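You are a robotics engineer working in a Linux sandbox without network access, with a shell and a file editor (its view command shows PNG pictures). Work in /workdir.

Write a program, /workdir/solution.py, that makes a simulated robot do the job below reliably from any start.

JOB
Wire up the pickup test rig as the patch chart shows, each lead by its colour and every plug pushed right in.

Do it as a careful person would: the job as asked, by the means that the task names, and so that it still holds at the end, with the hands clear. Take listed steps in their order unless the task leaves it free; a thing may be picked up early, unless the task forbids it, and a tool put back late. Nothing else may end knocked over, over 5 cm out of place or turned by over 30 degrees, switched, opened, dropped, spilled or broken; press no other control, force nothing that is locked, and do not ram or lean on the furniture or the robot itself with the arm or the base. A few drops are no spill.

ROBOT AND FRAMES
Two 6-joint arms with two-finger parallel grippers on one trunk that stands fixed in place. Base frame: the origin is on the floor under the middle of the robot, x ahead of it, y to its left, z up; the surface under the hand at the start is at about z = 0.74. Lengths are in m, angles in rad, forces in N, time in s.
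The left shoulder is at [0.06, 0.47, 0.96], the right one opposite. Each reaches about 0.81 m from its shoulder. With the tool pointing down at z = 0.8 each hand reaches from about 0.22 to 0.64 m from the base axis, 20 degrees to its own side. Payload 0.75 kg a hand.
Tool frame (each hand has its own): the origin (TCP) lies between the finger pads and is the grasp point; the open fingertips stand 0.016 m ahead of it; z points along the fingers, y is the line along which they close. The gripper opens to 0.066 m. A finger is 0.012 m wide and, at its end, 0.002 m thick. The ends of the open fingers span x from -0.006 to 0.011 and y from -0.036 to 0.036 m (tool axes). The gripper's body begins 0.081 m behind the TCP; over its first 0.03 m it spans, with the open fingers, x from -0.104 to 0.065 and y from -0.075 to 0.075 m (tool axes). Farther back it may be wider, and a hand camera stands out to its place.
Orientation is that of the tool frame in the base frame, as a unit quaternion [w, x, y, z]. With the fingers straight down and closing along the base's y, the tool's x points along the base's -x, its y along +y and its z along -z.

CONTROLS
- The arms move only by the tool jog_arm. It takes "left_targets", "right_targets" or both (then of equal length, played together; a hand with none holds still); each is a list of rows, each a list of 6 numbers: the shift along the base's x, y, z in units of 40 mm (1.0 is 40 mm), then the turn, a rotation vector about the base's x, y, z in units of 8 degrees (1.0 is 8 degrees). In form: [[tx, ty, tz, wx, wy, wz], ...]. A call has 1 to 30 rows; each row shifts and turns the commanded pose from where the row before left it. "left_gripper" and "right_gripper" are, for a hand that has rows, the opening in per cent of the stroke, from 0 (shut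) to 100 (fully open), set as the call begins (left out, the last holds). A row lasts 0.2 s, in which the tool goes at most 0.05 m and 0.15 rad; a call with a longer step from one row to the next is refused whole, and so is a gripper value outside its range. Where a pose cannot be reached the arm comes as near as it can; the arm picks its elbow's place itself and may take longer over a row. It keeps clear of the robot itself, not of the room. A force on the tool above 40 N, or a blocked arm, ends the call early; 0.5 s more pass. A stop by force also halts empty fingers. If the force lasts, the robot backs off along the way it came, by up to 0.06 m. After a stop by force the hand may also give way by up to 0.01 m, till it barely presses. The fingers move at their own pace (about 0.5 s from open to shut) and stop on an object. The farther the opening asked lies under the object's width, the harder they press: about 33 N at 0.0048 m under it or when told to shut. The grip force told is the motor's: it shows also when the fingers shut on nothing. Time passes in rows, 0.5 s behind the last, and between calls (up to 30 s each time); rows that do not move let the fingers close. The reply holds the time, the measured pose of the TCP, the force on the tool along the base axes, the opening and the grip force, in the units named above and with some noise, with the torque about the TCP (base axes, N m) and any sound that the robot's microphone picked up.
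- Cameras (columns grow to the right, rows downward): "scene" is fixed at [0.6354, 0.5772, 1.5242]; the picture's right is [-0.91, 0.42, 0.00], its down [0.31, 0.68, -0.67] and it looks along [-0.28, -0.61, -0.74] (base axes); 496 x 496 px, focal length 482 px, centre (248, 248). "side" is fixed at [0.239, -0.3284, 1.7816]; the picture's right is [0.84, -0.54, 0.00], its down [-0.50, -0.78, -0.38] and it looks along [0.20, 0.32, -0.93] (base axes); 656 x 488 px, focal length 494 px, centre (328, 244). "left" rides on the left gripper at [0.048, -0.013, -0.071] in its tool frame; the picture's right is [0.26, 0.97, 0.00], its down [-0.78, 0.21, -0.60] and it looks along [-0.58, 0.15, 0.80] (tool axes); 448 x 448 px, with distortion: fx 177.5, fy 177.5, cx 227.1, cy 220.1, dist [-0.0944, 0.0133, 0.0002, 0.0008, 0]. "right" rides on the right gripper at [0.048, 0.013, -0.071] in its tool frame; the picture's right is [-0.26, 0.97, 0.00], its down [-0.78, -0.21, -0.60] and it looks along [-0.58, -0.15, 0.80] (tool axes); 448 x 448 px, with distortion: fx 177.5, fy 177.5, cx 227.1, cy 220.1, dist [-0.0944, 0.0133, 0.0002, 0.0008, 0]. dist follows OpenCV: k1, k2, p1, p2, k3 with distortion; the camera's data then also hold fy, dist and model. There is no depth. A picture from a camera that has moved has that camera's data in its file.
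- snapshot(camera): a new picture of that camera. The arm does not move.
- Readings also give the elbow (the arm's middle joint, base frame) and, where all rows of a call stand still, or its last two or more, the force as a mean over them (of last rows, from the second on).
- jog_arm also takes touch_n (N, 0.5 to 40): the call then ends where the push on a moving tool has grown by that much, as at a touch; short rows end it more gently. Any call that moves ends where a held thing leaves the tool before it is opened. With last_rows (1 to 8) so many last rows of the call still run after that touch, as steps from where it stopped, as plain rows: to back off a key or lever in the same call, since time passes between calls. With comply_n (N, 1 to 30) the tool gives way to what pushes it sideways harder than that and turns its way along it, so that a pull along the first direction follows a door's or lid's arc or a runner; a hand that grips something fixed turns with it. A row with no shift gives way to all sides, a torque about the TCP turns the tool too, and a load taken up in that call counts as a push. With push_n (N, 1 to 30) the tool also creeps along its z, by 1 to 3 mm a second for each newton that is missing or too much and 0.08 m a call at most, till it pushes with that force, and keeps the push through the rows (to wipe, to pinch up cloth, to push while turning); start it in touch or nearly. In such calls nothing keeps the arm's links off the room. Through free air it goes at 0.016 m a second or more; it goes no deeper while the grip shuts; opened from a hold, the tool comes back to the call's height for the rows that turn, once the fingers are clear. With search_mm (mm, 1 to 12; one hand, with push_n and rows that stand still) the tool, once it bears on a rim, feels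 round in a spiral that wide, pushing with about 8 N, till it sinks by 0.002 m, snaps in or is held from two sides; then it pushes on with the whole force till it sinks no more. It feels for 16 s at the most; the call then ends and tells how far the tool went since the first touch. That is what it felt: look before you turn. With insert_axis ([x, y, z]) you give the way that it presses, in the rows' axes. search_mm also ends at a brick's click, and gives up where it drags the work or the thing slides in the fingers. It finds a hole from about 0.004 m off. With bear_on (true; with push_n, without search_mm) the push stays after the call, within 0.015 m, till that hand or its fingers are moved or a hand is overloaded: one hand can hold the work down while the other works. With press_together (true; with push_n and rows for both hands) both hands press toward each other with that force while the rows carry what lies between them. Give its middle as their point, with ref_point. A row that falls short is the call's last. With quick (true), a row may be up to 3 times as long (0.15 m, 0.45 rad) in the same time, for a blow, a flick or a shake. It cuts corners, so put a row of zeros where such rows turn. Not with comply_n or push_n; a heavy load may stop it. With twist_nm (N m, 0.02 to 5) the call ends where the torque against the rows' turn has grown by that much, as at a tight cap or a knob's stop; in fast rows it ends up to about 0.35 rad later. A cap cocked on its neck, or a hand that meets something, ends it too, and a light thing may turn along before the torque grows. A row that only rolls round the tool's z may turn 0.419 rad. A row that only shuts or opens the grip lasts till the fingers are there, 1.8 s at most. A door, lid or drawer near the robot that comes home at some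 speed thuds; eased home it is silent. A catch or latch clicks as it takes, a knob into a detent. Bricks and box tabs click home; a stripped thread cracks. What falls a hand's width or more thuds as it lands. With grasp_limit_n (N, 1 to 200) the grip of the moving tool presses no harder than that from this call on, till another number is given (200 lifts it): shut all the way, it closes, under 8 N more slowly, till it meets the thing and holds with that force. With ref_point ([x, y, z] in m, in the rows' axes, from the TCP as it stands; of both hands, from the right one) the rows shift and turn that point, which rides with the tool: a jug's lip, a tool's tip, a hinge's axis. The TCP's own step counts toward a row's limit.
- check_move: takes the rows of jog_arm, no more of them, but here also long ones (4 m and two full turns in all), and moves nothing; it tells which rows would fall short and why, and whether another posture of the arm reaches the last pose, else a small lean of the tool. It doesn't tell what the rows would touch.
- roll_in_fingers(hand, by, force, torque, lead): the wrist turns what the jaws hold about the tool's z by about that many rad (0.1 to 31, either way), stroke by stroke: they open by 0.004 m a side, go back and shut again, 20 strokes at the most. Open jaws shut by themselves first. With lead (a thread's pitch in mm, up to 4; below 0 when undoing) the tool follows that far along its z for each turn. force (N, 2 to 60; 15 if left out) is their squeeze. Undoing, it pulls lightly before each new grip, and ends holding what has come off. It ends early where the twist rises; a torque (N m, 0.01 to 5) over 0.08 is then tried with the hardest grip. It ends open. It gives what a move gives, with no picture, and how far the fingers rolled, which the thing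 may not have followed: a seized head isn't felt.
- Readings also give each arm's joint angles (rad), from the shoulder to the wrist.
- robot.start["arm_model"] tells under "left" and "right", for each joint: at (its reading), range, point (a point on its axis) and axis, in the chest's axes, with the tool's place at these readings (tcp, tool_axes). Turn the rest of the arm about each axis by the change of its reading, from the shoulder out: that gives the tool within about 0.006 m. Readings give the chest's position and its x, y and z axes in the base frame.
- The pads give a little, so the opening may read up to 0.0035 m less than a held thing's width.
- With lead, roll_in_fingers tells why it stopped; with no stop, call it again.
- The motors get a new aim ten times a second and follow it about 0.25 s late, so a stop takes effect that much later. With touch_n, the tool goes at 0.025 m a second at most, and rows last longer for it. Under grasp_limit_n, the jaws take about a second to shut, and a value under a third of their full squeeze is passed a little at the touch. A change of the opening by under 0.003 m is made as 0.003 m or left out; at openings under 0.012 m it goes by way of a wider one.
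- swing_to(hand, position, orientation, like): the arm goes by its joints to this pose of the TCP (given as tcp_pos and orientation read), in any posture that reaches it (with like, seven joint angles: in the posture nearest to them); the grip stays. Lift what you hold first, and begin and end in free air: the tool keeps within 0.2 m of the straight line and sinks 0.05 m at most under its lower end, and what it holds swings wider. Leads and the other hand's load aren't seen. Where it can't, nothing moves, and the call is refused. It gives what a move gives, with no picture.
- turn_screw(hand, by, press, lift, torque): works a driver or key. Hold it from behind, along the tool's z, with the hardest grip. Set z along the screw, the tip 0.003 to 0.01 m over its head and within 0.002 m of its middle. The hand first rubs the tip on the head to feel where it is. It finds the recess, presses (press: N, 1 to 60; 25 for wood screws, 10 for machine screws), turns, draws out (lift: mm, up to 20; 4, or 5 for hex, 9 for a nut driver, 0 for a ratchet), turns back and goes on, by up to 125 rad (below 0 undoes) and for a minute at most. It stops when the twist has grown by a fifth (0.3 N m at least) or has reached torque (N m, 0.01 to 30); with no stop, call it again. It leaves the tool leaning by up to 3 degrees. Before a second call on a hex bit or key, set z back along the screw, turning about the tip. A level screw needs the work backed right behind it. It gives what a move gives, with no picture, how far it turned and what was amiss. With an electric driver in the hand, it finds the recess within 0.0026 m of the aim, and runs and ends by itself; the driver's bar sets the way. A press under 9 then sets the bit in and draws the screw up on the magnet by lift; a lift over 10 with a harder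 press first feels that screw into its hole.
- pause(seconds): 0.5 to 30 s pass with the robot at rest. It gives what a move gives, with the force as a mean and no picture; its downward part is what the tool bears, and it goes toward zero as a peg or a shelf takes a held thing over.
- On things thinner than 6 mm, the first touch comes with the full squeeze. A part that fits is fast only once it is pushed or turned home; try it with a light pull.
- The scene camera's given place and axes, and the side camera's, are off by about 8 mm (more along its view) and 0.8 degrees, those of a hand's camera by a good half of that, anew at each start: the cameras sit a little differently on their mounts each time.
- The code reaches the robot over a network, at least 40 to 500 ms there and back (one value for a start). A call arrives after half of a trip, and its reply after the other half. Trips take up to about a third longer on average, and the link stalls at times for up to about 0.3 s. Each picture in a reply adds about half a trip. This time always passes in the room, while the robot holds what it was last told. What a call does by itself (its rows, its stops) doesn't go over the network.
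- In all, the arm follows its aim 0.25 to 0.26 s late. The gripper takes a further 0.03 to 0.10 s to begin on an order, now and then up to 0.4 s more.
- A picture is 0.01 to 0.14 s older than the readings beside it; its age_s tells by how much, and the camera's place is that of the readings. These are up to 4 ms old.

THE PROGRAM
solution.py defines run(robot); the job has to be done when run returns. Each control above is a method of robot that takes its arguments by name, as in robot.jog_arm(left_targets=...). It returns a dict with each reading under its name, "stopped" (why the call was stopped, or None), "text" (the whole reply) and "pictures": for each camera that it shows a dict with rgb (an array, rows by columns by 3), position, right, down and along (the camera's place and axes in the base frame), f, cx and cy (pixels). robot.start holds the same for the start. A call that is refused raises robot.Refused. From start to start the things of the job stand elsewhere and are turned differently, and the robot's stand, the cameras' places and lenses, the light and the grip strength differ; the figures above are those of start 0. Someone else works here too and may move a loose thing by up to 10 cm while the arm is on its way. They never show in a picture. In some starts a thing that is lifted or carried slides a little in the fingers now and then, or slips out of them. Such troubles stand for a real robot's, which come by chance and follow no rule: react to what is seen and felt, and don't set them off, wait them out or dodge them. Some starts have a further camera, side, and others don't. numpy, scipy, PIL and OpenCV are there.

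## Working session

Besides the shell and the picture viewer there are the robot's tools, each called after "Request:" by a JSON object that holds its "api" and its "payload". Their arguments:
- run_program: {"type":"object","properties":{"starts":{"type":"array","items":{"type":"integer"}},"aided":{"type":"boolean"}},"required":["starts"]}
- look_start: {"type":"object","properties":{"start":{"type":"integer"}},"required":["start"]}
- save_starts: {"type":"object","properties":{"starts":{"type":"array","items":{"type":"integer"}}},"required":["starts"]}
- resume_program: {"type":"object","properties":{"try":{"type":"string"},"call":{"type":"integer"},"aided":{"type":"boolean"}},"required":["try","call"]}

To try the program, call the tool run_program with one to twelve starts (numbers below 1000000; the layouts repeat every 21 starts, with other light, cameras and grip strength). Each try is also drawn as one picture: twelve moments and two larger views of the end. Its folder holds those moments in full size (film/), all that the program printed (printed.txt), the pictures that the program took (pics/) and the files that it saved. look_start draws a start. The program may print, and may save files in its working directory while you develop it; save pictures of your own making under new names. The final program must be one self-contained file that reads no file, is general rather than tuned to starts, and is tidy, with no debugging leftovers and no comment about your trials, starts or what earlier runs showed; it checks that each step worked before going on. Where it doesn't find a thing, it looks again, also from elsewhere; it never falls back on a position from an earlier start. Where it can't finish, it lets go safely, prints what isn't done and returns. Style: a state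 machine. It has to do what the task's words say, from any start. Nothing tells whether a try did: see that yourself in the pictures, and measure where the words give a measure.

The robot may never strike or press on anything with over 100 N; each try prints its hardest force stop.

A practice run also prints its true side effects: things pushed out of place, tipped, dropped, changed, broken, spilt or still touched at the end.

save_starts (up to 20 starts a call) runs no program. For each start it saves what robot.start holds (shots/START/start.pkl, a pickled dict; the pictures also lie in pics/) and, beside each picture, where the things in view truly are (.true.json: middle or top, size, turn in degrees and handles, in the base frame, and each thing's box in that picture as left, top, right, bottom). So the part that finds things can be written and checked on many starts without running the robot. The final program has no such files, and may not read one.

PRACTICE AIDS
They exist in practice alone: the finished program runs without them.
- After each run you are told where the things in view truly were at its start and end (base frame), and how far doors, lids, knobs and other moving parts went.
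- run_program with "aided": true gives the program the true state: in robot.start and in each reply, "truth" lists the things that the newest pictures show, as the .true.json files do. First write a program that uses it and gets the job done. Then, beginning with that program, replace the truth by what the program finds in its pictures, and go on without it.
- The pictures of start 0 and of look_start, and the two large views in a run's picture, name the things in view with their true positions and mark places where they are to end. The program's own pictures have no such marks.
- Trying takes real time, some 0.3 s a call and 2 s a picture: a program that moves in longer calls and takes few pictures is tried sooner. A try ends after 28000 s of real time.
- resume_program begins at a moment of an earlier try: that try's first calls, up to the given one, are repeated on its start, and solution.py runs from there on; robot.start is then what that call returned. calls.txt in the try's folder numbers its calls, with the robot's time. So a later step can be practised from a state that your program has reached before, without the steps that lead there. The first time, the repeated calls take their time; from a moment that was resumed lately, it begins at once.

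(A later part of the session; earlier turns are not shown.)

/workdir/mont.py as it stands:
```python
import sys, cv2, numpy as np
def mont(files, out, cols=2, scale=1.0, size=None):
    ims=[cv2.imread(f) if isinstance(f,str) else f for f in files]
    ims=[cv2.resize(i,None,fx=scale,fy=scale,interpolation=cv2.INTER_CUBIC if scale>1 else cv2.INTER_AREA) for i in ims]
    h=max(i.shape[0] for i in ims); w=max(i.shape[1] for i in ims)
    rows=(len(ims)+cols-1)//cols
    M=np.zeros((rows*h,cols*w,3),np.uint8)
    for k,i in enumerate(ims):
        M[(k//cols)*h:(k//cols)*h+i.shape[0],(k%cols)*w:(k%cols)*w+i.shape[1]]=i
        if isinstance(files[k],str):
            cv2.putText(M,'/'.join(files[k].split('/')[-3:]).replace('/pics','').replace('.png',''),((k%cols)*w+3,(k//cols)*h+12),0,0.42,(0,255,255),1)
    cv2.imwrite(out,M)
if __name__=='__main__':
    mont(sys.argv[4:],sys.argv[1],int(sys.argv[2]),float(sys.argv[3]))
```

Request:
{"api": "run_program", "payload": {"starts": [0], "aided": true}}

```text
start 0: the program ran to its end; ended at 111 s after 64 calls; force stops 0; side effects: white patch a is still touched; picture: runs/008_start0/film.png
truly, at the start (base frame, m): red patch lead middle [0.343, 0.244, 0.743]; red plug middle [0.291, 0.176, 0.746], turned 67.0 degrees; red plug middle [0.328, 0.16, 0.746], turned 66.0 degrees; white patch lead middle [0.425, -0.431, 0.743]; white plug middle [0.394, -0.352, 0.746], turned 98.0 degrees; white plug middle [0.433, -0.346, 0.746], turned 98.0 degrees; blue patch lead middle [0.405, 0.277, 0.743]; blue plug middle [0.372, 0.197, 0.746], turned 82.0 degrees; blue plug middle [0.412, 0.191, 0.746], turned 81.0 degrees; green patch lead middle [0.535, -0.442, 0.743]; green plug middle [0.503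, -0.363, 0.746], turned 98.0 degrees; green plug middle [0.543, -0.356, 0.746], turned 99.0 degrees; yellow patch lead middle [0.567, 0.285, 0.743]; yellow plug middle [0.56, 0.2, 0.746], turned 99.0 degrees; yellow plug middle [0.6, 0.206, 0.746], turned 98.0 degrees; purple patch lead middle [0.674, -0.419, 0.743]
truly, at the end (base frame, m): red patch lead middle [0.343, 0.244, 0.743]; red plug middle [0.291, 0.176, 0.746], turned 67.0 degrees; red plug middle [0.328, 0.16, 0.746], turned 66.0 degrees; white patch lead middle [0.392, -0.078, 1.005]; white plug middle [0.344, -0.093, 1.042], turned -170.0 degrees; white plug middle [0.393, -0.068, 0.871], turned 83.0 degrees; blue patch lead middle [0.405, 0.277, 0.743]; blue plug middle [0.372, 0.197, 0.746], turned 82.0 degrees; blue plug middle [0.412, 0.191, 0.746], turned 81.0 degrees; green patch lead middle [0.535, -0.442, 0.743]; green plug middle [0.503, -0.363, 0.746], turned 98.0 degrees; green plug middle [0.543, -0.356, 0.746], turned 99.0 degrees; yellow patch lead middle [0.567, 0.285, 0.743]; yellow plug middle [0.56, 0.2, 0.746], turned 99.0 degrees; yellow plug middle [0.6, 0.206, 0.746], turned 98.0 degrees; purple patch lead middle [0.674, -0.419, 0.743]
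```

```bash
cd /workdir; r=$(ls -d runs/* | tail -1); grep -v goto $r/log.txt | cut -c1-220; python3 mont.py v/a.png 4 0.75 $r/views/*.png
```

```text
[3] cal right True [ 0.4805 -0.0665  0.7815  0.1867] [-0.      0.0021  0.0036 -0.0211  0.0429 -0.0128] [-0.0001 -0.     -0.0008  0.0013  0.001  -0.0002] 1.5
[5] cal right True [ 0.4821 -0.0669  0.782   0.1805] [ 0.      0.0013  0.0016 -0.0204  0.0457 -0.0075] [-0.0016 -0.0003 -0.0001  0.0023  0.002  -0.0001] 1.2
[7] cal right True [ 0.4815 -0.066   0.7823  0.1811] [ 0.      0.0017  0.0025 -0.0108  0.0406 -0.011 ] [-0.0017 -0.0006 -0.0007  0.0116 -0.0005 -0.0002] 1.6
[9] cal right True [ 0.482  -0.0665  0.7823  0.1828] [-0.      0.0017  0.0014 -0.011   0.0394 -0.0129] [-0.0019 -0.0016 -0.0005  0.0127  0.0012 -0.0001] 1.8
[11] cal right True [ 0.4824 -0.066   0.7819  0.1831] [-0.      0.0033 -0.0006 -0.0111  0.0398 -0.0131] [-0.0019 -0.0015 -0.0002  0.0126  0.001  -0.0001] 1.6
[13] cal right True [ 0.4821 -0.0665  0.7827  0.1831] [ 0.      0.0011  0.0014 -0.0113  0.0401 -0.013 ] [-0.002  -0.0016 -0.0006  0.0124  0.0014 -0.0001] 2.5
[15] cal right True [ 0.4821 -0.0665  0.7826  0.183 ] [-0.      0.0012  0.0014 -0.0114  0.0401 -0.0129] [-0.002  -0.0016 -0.0005  0.0124  0.0013 -0.0001] 1.6
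[17] cal right True [ 0.4821 -0.0665  0.7826  0.183 ] [ 0.      0.0014  0.0013 -0.0113  0.0401 -0.0129] [-0.002  -0.0016 -0.0005  0.0124  0.0013 -0.0001] 1.5
[20] cal left True [ 0.4875 -0.0722  0.7824  0.1695] [-0.0058 -0.004  -0.0007  0.0513  0.0278  0.0592] [-0.     -0.0005 -0.0016 -0.0005  0.001  -0.0009] 2.2
[22] cal left True [ 0.485  -0.0695  0.7825  0.1758] [-0.0116 -0.0057 -0.0003  0.0539  0.0299  0.0589] [ 0.0051 -0.0008 -0.0016 -0.0015 -0.0004 -0.0011] 1.6
[24] cal left True [ 0.483  -0.0675  0.7825  0.1807] [-0.0125 -0.0005 -0.0004  0.0549  0.022   0.0626] [ 0.0083  0.0012 -0.0047 -0.0044  0.0008 -0.0014] 1.4
[26] cal left True [ 0.4835 -0.0676  0.7821  0.1798] [-0.013  -0.0009 -0.0004  0.0556  0.0167  0.0611] [ 0.0085  0.0016 -0.0041 -0.0092  0.0028 -0.0015] 1.9
[28] cal left True [ 0.4836 -0.0678  0.782   0.1796] [-0.0131  0.     -0.0017  0.0556  0.017   0.0608] [ 0.0085  0.0015 -0.0042 -0.0092  0.0031 -0.0015] 1.6
[30] cal left True [ 0.4836 -0.0677  0.7821  0.1795] [-0.0129  0.     -0.0014  0.0554  0.0168  0.0611] [ 0.0084  0.0016 -0.0043 -0.0092  0.0032 -0.0015] 1.5
[32] cal left True [ 0.4836 -0.0676  0.7819  0.1796] [-0.013   0.0001 -0.0014  0.0555  0.0168  0.0611] [ 0.0084  0.0016 -0.0043 -0.0091  0.0031 -0.0015] 1.6
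[34] cal left True [ 0.4836 -0.0676  0.7819  0.1796] [-0.013   0.0001 -0.0014  0.0554  0.0169  0.0611] [ 0.0085  0.0016 -0.0043 -0.0091  0.0032 -0.0015] 1.3
[35] checkpoint 
[38] right at [ 0.3955 -0.359   0.7804] err [ 0.5 -0.1 -0.4] [ 0.3 -0.5 -0.5] [1.9, 0.3, 3.6] 0.03 None
[38] right at [ 0.3955 -0.359   0.7804] err [ 0.5 -0.1 -0.4] [ 0.3 -0.5 -0.5] [1.9, 0.3, 3.6] 0.03
[40] right at [ 0.3897 -0.3576  0.7564] err [-5.2  1.3 -1.5] [ 0.   0.9 -0.1] [-7.9, -1.1, 3.4] 0.03 None
[43] right at [ 0.3946 -0.3594  0.7576] err [-0.4 -0.5 -0.3] [-0.   0.   0.1] [0.8, 0.7, 2.4] 0.03
[45] right at [ 0.3932 -0.3592  0.7555] err [-1.8 -0.3 -2.3] [ 0.1  0.4 -0.1] [-3.2, 0.0, -0.3] 0.03 stopped in row 2 (right hand): the force on the tool changed by as much as was asked; the commanded pose now lies on th
left_tcp_pos: [0.3017, 0.0962, 0.9548]
left_orientation: [0.243, 0.53, 0.805, -0.113]
left_force: [-0.2, 0.4, 0.4]
left_ft_torque: [-0.04, 0.04, -0.01]
left_gripper_width: 0.066
left_grasp
[47] 0.0108
[47] right at [ 0.3934 -0.3585  0.7555] err [-1.6  0.4 -2.3] [-0.   0.6  0. ] [-1.1, 0.0, -0.2] 0.0108
[48] checkpoint 
[49] right at [ 0.3978 -0.3605  0.819 ] err [ 2.8 -1.6  3.1] [-0.3 -0.4  0.1] [3.0, 0.6, -5.8] 0.0108 None
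[53] right at [ 0.3986 -0.3581  0.9178] err [3.6 0.8 1.9] [-0.  -0.8  0.1] [-2.1, 0.1, -5.3] 0.0108 None
[62] right at [ 0.3297 -0.0981  1.0467] err [-0.3  1.9 -3.3] [-0.5  0.   0.2] [-1.5, -8.9, -3.3] 0.0108 None
[64] checkpoint 
```

View /workdir/v/a.png

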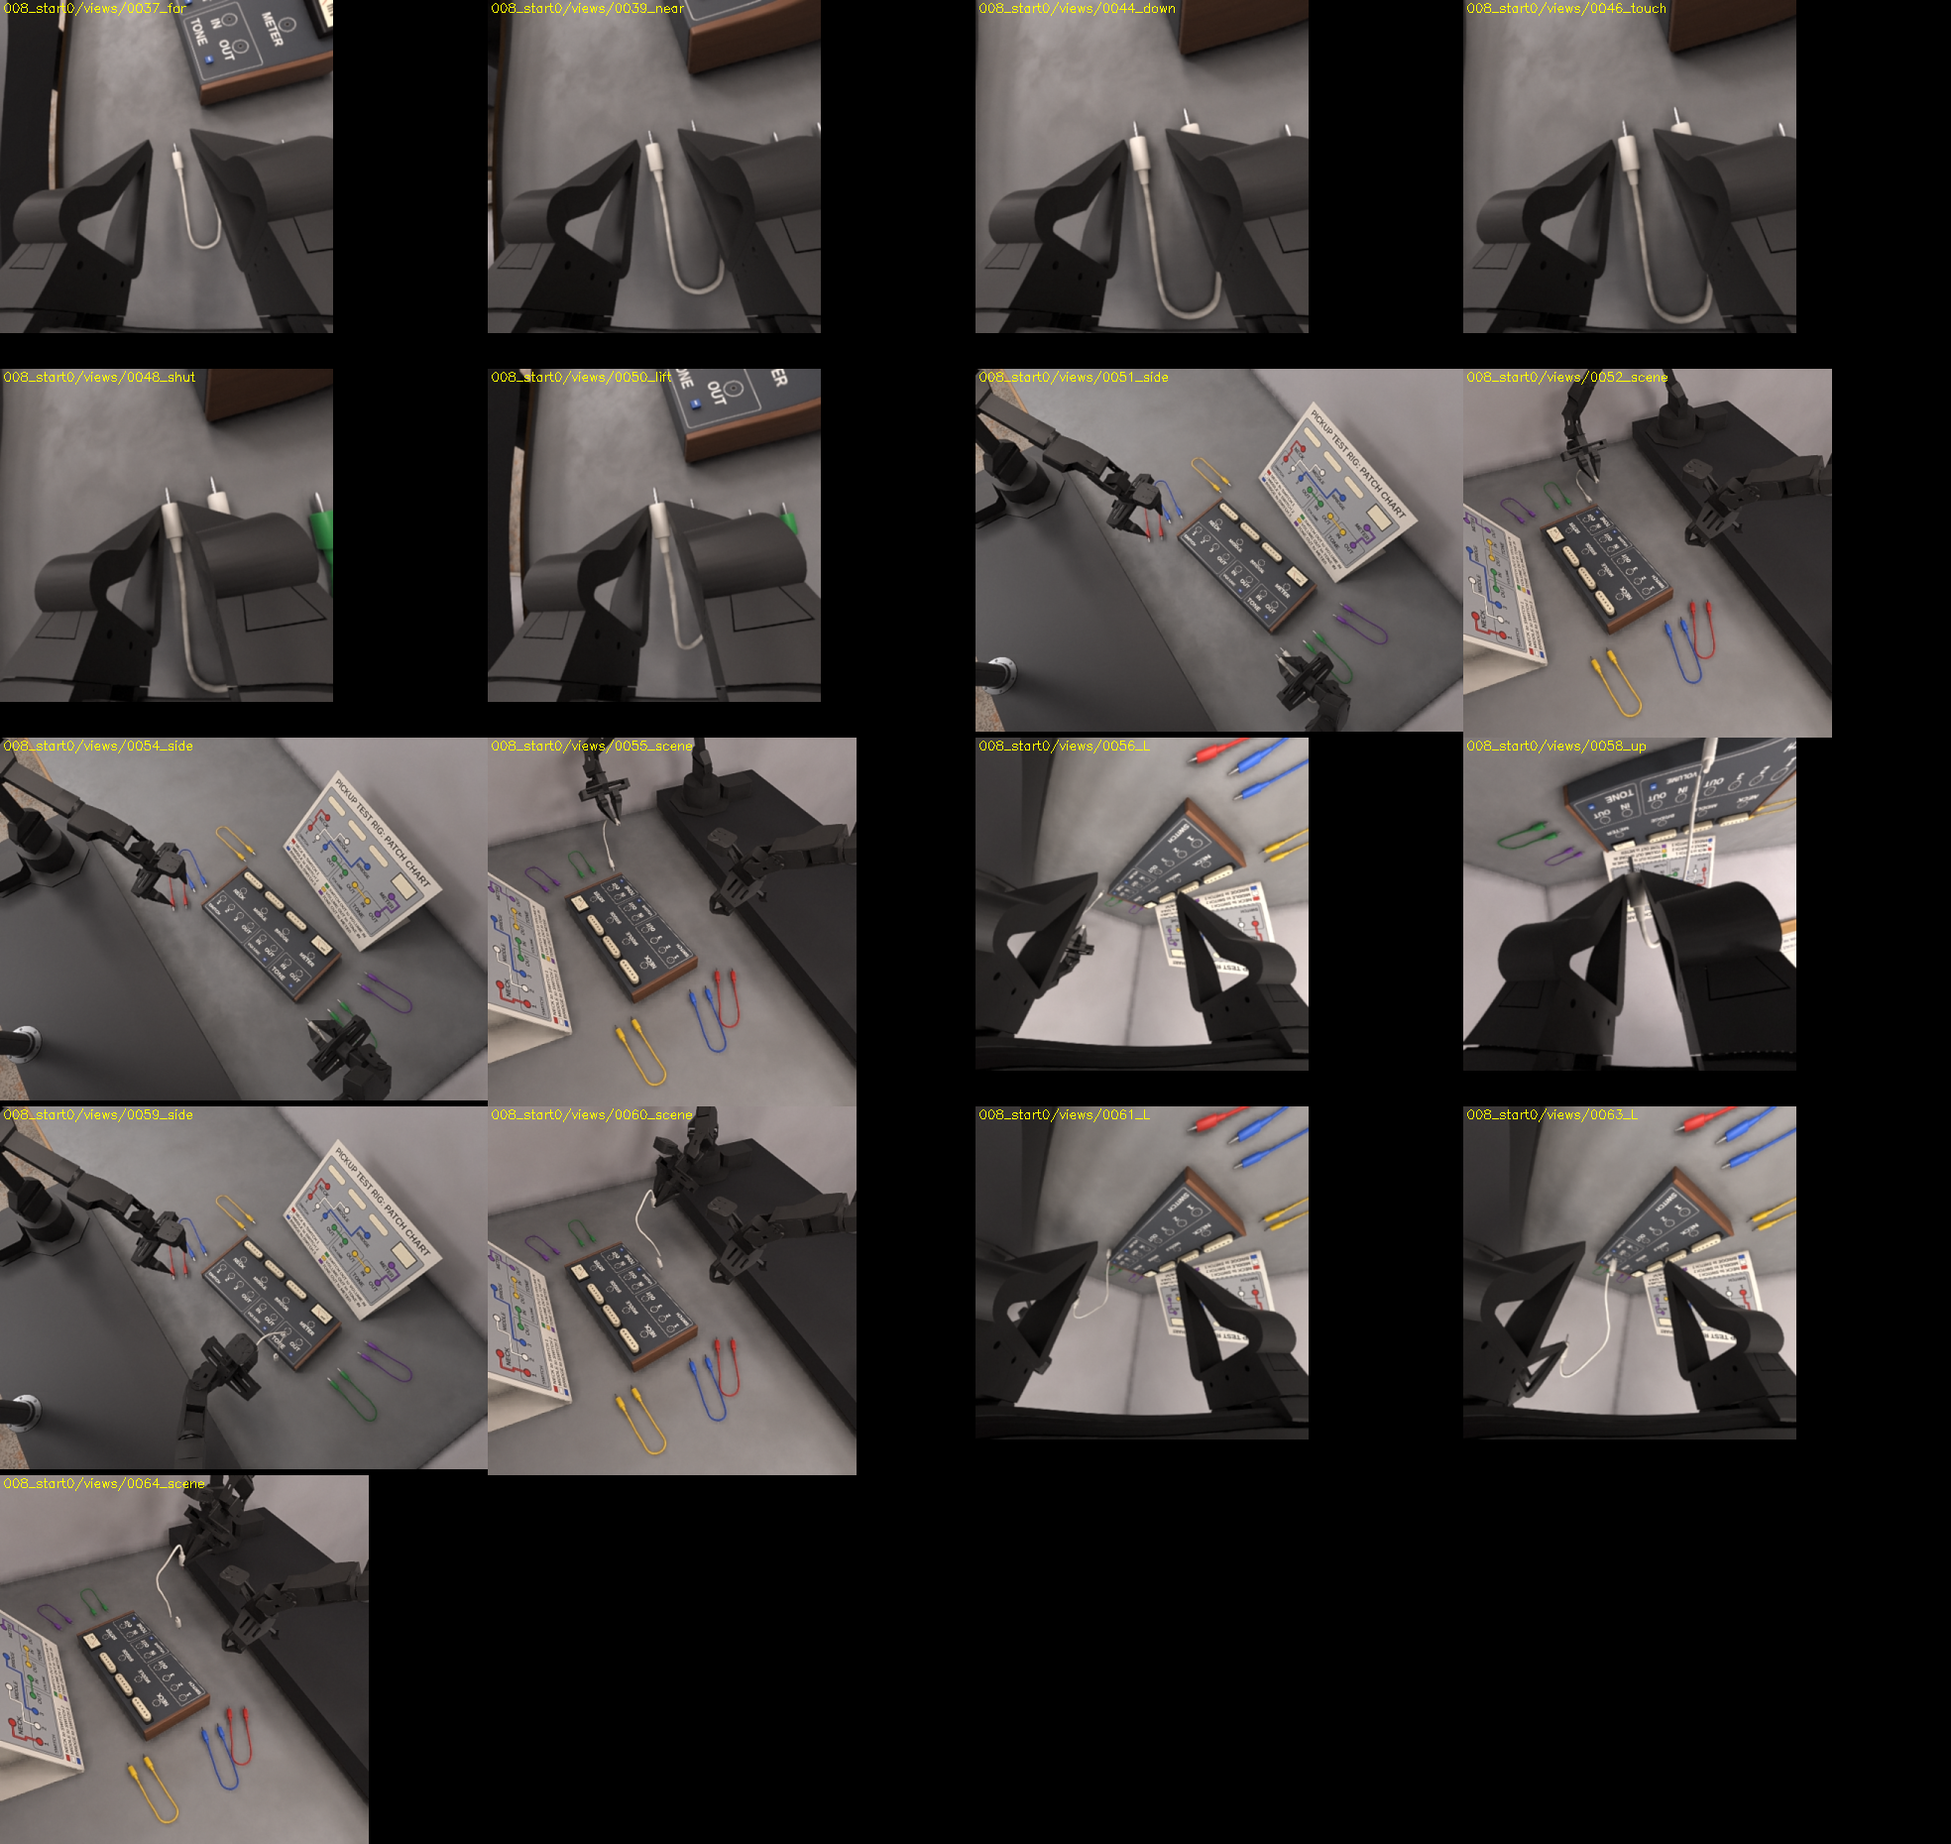

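```bash
cd /workdir && ls && cat src/a_base.py src/b_panel.py
```

```text
__pycache__
ba.py
cam.py
exp1.py
fr.py
fr2.py
kfit.py
kin.py
lib.py
mk.sh
mock.py
model.pkl
mont.py
panel0.py
panel1.py
pics
runs
shots
solution.py
src
start0
tr.py
v
views.pkl
"""Wires up the pickup test rig as its patch chart shows."""
import cv2
import numpy as np
from scipy.ndimage import map_coordinates
from scipy.optimize import least_squares
from scipy.spatial.transform import Rotation

# ---------------------------------------------------------------- geometry

UP = np.array([0.0, 0.0, 1.0])
rad = np.radians
norm = np.linalg.norm


def rot(vector):
    return cv2.Rodrigues(np.asarray(vector, float))[0]


def rotvec(matrix):
    return Rotation.from_matrix(matrix).as_rotvec()


def rot_y(angle):
    c, s = np.cos(angle), np.sin(angle)
    return np.array([[c, 0, s], [0, 1, 0], [-s, 0, c]])


def rot_z(angle):
    c, s = np.cos(angle), np.sin(angle)
    return np.array([[c, -s, 0], [s, c, 0], [0, 0, 1]])


def unit(vector):
    return vector / (norm(vector, axis=-1, keepdims=True) + 1e-12)


def wrap(angle):
    return (angle + np.pi) % (2 * np.pi) - np.pi


def heading(yaw):
    return np.array([np.cos(yaw), np.sin(yaw), 0.0])


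def leaning(yaw, tilt):
    """Tool axes with the fingers tilted from straight down toward yaw, the camera underneath."""
    return rot_z(yaw) @ rot_y(-tilt) @ np.diag([-1.0, 1.0, -1.0])


def plane_grid(x0, x1, y0, y1, z, step):
    """Points of a level plane, laid out as seen from above with x up and y to the left."""
    xs, ys = np.arange(x1, x0 - step / 2, -step), np.arange(y1, y0 - step / 2, -step)
    return np.stack(np.broadcast_arrays(xs[:, None], ys[None, :], z), -1)


class Camera:
    """A picture with its lens and its place."""

    def __init__(self, picture, place=None, axes=None):
        self.picture, self.rgb = picture, picture["rgb"]
        self.place = np.array(picture["position"], float) if place is None else place
        if axes is None:
            u, _, v = np.linalg.svd(np.array([picture["right"], picture["down"], picture["along"]], float).T)
            axes = u @ v
        self.axes = axes
        self.focal = np.array([picture["f"], picture.get("fy", picture["f"])])
        self.centre = np.array([picture["cx"], picture["cy"]]) - 0.5
        self.dist = np.array(picture.get("dist", np.zeros(5)), float)
        self.size = np.array(self.rgb.shape[1::-1])

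    def moved(self, change):
        return Camera(self.picture, self.place + change[:3], rot(change[3:]) @ self.axes)

    def in_frame(self, origin, axes):
        return Camera(self.picture, (self.place - origin) @ axes, axes.T @ self.axes)

    def distort(self, x, y):
        k1, k2, p1, p2, k3 = self.dist
        r = x * x + y * y
        gain = 1 + r * (k1 + r * (k2 + r * k3))
        return x * gain + 2 * p1 * x * y + p2 * (r + 2 * x * x), y * gain + p1 * (r + 2 * y * y) + 2 * p2 * x * y

    def project(self, points):
        local = (np.asarray(points) - self.place) @ self.axes
        depth = np.maximum(local[..., 2], 1e-4)
        x, y = self.distort(np.clip(local[..., 0] / depth, -4, 4), np.clip(local[..., 1] / depth, -4, 4))
        return np.stack([x, y], -1) * self.focal + self.centre

    def rays(self, pixels):
        goal = (np.asarray(pixels, float) - self.centre) / self.focal
        x, y = goal[..., 0], goal[..., 1]
        for _ in range(20):
            a, b = self.distort(x, y)
            x, y = x + goal[..., 0] - a, y + goal[..., 1] - b
        return unit(np.stack([x, y, np.ones_like(x)], -1) @ self.axes.T)

    def on_level(self, pixels, z):
        rays = self.rays(pixels)
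        return self.place + rays * ((z - self.place[2]) / np.minimum(rays[..., 2], -1e-3))[..., None]

    def sees(self, points, border=3):
        pixels = self.project(points)
        ahead = (np.asarray(points) - self.place) @ self.axes[:, 2] > 0.015
        return ahead & ((pixels > border) & (pixels < self.size - border - 1)).all(-1)

    def sample(self, points, image=None):
        pixels = self.project(points).astype(np.float32)
        return cv2.remap(self.rgb if image is None else image, pixels[..., 0], pixels[..., 1], cv2.INTER_LINEAR)


def robust_fit(residuals, start, prior, spread, scales):
    """Gauss-Newton with outlier weights; returns the parameters, their residuals and information."""
    x, stiffness = np.array(start, float), np.diag(1 / np.asarray(spread, float) ** 2)
    for scale in scales:
        r = residuals(x)
        jacobian = np.stack([(residuals(x + e) - r) / 1e-5 for e in np.eye(len(x)) * 1e-5], -1)
        weights = 1 / (scale * (1 + (r / scale) ** 2)) ** 2
        information = jacobian.T @ (jacobian * weights[:, None]) + stiffness
        x -= np.linalg.solve(information, jacobian.T @ (weights * r) + stiffness @ (x - prior))
    return x, residuals(x), information


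# ---------------------------------------------------------------- the rig
# Panel frame: origin in the middle of the rig's top, x to its back, y to its left.

SOCKETS = {
    "SWITCH 1": (-0.034, 0.164), "SWITCH 2": (-0.034, 0.126), "SWITCH 3": (-0.034, 0.088),
    "SWITCH OUT": (-0.034, 0.044), "VOLUME IN": (-0.034, -0.008), "VOLUME OUT": (-0.034, -0.052),
    "TONE IN": (-0.034, -0.108), "TONE OUT": (-0.034, -0.152),
    "NECK": (0.028, 0.140), "MIDDLE": (0.028, 0.050), "BRIDGE": (0.028, -0.040), "METER": (0.028, -0.140),
}
RING_RADIUS = 0.0091
FRAME_X = (-0.08985, -0.0163)
FRAME_Y = ((0.0221, 0.1838), (-0.0759, 0.0138), (-0.1838, -0.08415))
LABEL_WIDTHS = {"1": 0.007, "2": 0.007, "3": 0.007, "OUT": 0.030, "IN": 0.014,
                "NECK": 0.041, "MIDDLE": 0.049, "BRIDGE": 0.049, "METER": 0.049}
TITLES = (("SWITCH", 0.156, 0.046, 0.008), ("VOLUME", -0.014, 0.045, 0.008), ("TONE", -0.112, 0.044, 0.011))
RIG_HALF = np.array([0.095, 0.198])
RIG_HEIGHT = 0.042


def draw_print(step):
    """The panel's white print, as plane_grid lays out 0.3 by 0.48 m about its middle."""
    fine = 0.0002
    image = np.zeros((1500, 2400), np.uint8)

    def pixel(x, y):
        return int(round((0.24 - y) / fine)), int(round((0.15 - x) / fine))

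    labels = [(text, -0.0762, y, width, height) for text, y, width, height in TITLES]
    for name, (x, y) in SOCKETS.items():
        cv2.circle(image, pixel(x, y), int(RING_RADIUS / fine), 255, 5)
        text = name.split()[-1]
        labels.append((text, x - 0.0178, y, LABEL_WIDTHS[text], 0.0105))
    for y0, y1 in FRAME_Y:
        cv2.rectangle(image, pixel(FRAME_X[0], y0), pixel(FRAME_X[1], y1), 255, 4)
    for text, x, y, width, height in labels:
        glyphs = cv2.putText(np.zeros((60, 400), np.uint8), text, (5, 50), 0, 1.6, 255, 6)
        left, top, w, h = cv2.boundingRect(glyphs)
        glyphs = cv2.resize(glyphs[top:top + h, left:left + w], (int(width / fine), int(height / fine)))
        left, top = pixel(x + height / 2, y + width / 2)
        image[top:top + glyphs.shape[0], left:left + glyphs.shape[1]] |= glyphs
    image = cv2.resize(image, None, fx=fine / step, fy=fine / step, interpolation=cv2.INTER_AREA)
    return cv2.GaussianBlur(image.astype(np.float32) / 255, (0, 0), 1.2)


def print_lines():
    """Points on the printed rings and frames, and the direction across the line at each."""
    angles = np.arange(-10, 11) * np.pi / 12
    spokes = np.c_[np.cos(angles), np.sin(angles), 0 * angles]
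    lines = [(np.r_[centre, 0] + RING_RADIUS * spoke, spoke) for centre in SOCKETS.values() for spoke in spokes]
    for y0, y1 in FRAME_Y:
        lines += [((x, y, 0), (1, 0, 0)) for x in FRAME_X for y in np.arange(y0 + 0.006, y1 - 0.005, 0.005)]
        lines += [((x, y, 0), (0, 1, 0)) for y in (y0, y1) for x in np.linspace(-0.084, -0.022, 13)]
    return np.array(lines).transpose(1, 0, 2)


PRINT_FINE, PRINT_COARSE = draw_print(0.001), draw_print(0.002)
LINE_POINTS, LINE_NORMALS = print_lines()


def whiteness(rgb):
    return np.log(rgb.astype(np.float32).min(-1) + 20)


def thin_white(rgb, width):
    image = cv2.morphologyEx(whiteness(rgb), cv2.MORPH_TOPHAT, np.ones((width, width), np.uint8))
    return cv2.GaussianBlur(np.minimum(image, 0.7), (0, 0), 1.0)


def search_panel(camera, z):
    """The likeliest places and turns of the rig in a picture, best first."""
    grid = plane_grid(0.2, 0.85, -0.55, 0.4, z, 0.002)
    image = thin_white(camera.sample(grid), 7)
    rows, columns = PRINT_COARSE.shape
    window = np.zeros_like(PRINT_COARSE)
    window[53:123, 24:216] = 1
    guesses = []
    for angle in np.arange(-36, 36.1, 1.5):
        turn = cv2.getRotationMatrix2D((columns / 2, rows / 2), angle, 1)
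        mask, template = (cv2.warpAffine(a, turn, (columns, rows)) for a in (window, PRINT_COARSE))
        template = (template - (template * mask).sum() / mask.sum()) * mask
        match = cv2.matchTemplate(image, template, cv2.TM_CCORR) / (template ** 2).sum()
        i, j = np.unravel_index(match.argmax(), match.shape)
        guesses.append((match[i, j], np.r_[grid[i + rows // 2, j + columns // 2], rad(angle)]))
    return [pose for _, pose in sorted(guesses, key=lambda guess: -guess[0])]


def match_labels(camera, reach):
    """Finds patches of the print within reach millimetres; returns panel points and their pixels."""
    grid = plane_grid(-0.1495, 0.1495, -0.2395, 0.2395, 0, 0.001)
    image = thin_white(camera.sample(grid), 11)
    spots = [(x - 0.006, y) for x, y in SOCKETS.values()]
    spots += [(-0.076, y) for y in (0.16, 0.02, -0.02, -0.07, -0.11, -0.16)]
    points, pixels = [], []
    for x, y in spots:
        i, j = int((0.15 - x) * 1000), int((0.24 - y) * 1000)
        if not camera.sees(grid[i, j], 10):
            continue
        area = image[i - 20 - reach:i + 21 + reach, j - 24 - reach:j + 25 + reach]
        match = cv2.matchTemplate(area, PRINT_FINE[i - 20:i + 21, j - 24:j + 25], cv2.TM_CCOEFF_NORMED)
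        a, b = np.unravel_index(match.argmax(), match.shape)
        if match[a, b] > 0.5 and min(a, b) > 0 and max(a, b) < 2 * reach:
            points.append(grid[i, j])
            pixels.append(camera.project(grid[i + a - reach, j + b - reach]))
    return np.array(points), np.array(pixels)


def match_lines(camera, reach):
    """Finds the printed lines within reach millimetres; returns panel points, pixels and normals."""
    image = cv2.GaussianBlur(whiteness(camera.rgb), (0, 0), 0.6)
    pixels = camera.project(LINE_POINTS)
    along = unit(camera.project(LINE_POINTS + np.cross(LINE_NORMALS, UP) * 1e-4) - pixels)
    across = along[:, ::-1] * [1, -1]
    per_mm = 10 * abs(((camera.project(LINE_POINTS + LINE_NORMALS * 1e-4) - pixels) * across).sum(1))
    steps = np.linspace(-1, 1, 17) * np.maximum(reach * per_mm, 1.2)[:, None]
    flank = np.maximum(1.6, 1.1 * per_mm)[:, None]

    def profile(offsets):
        spots = pixels[:, None] + offsets[..., None] * across[:, None]
        return sum(map_coordinates(image, (spots + k * along[:, None]).T[::-1], order=1).T for k in (-1, 0, 1)) / 3

    middle, left, right = profile(steps), profile(steps - flank), profile(steps + flank)
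    ridge = middle - (left + right) / 2
    rows, best = np.arange(len(ridge)), ridge.argmax(1).clip(1, 15)
    a, b, c = (ridge[rows, best + k] for k in (-1, 0, 1))
    good = camera.sees(LINE_POINTS, 6) & (per_mm > 0.35) & (b >= a) & (b >= c)
    good &= (middle - np.maximum(left, right))[rows, best] > 0.05
    offsets = steps[rows, best] + (steps[:, 1] - steps[:, 0]) * (a - c) / (2 * (a - 2 * b + c) - 1e-9)
    return LINE_POINTS[good], (pixels + offsets[:, None] * across)[good], across[good]


def track_panel(camera, reaches, spread):
    """Corrects a camera given in the panel frame; returns it with the fit's information, or None."""
    change, zero, spread = np.zeros(6), np.zeros(6), np.repeat(spread, 3)
    for reach in reaches:
        points, pixels = match_labels(camera.moved(change), reach)
        if len(points) < 3:
            return None
        scales = np.maximum(reach * np.array([1.5, 1, 1, 0.5, 0.5, 0.25, 0.25, 0.15]), 1)
        change = robust_fit(lambda x: (camera.moved(x).project(points) - pixels).ravel(), change, zero, spread, scales)[0]
    for reach in (3, 2, 1.5):
        points, pixels, across = match_lines(camera.moved(change), reach)
        if len(points) < 50:
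            return None
        change, errors, information = robust_fit(lambda x: ((camera.moved(x).project(points) - pixels) * across).sum(1),
                                                 change, zero, spread, [reach / 2, reach / 3, reach / 3])
    if (abs(errors) < 0.5).mean() < 0.85:
        return None
    return camera.moved(change), information
```

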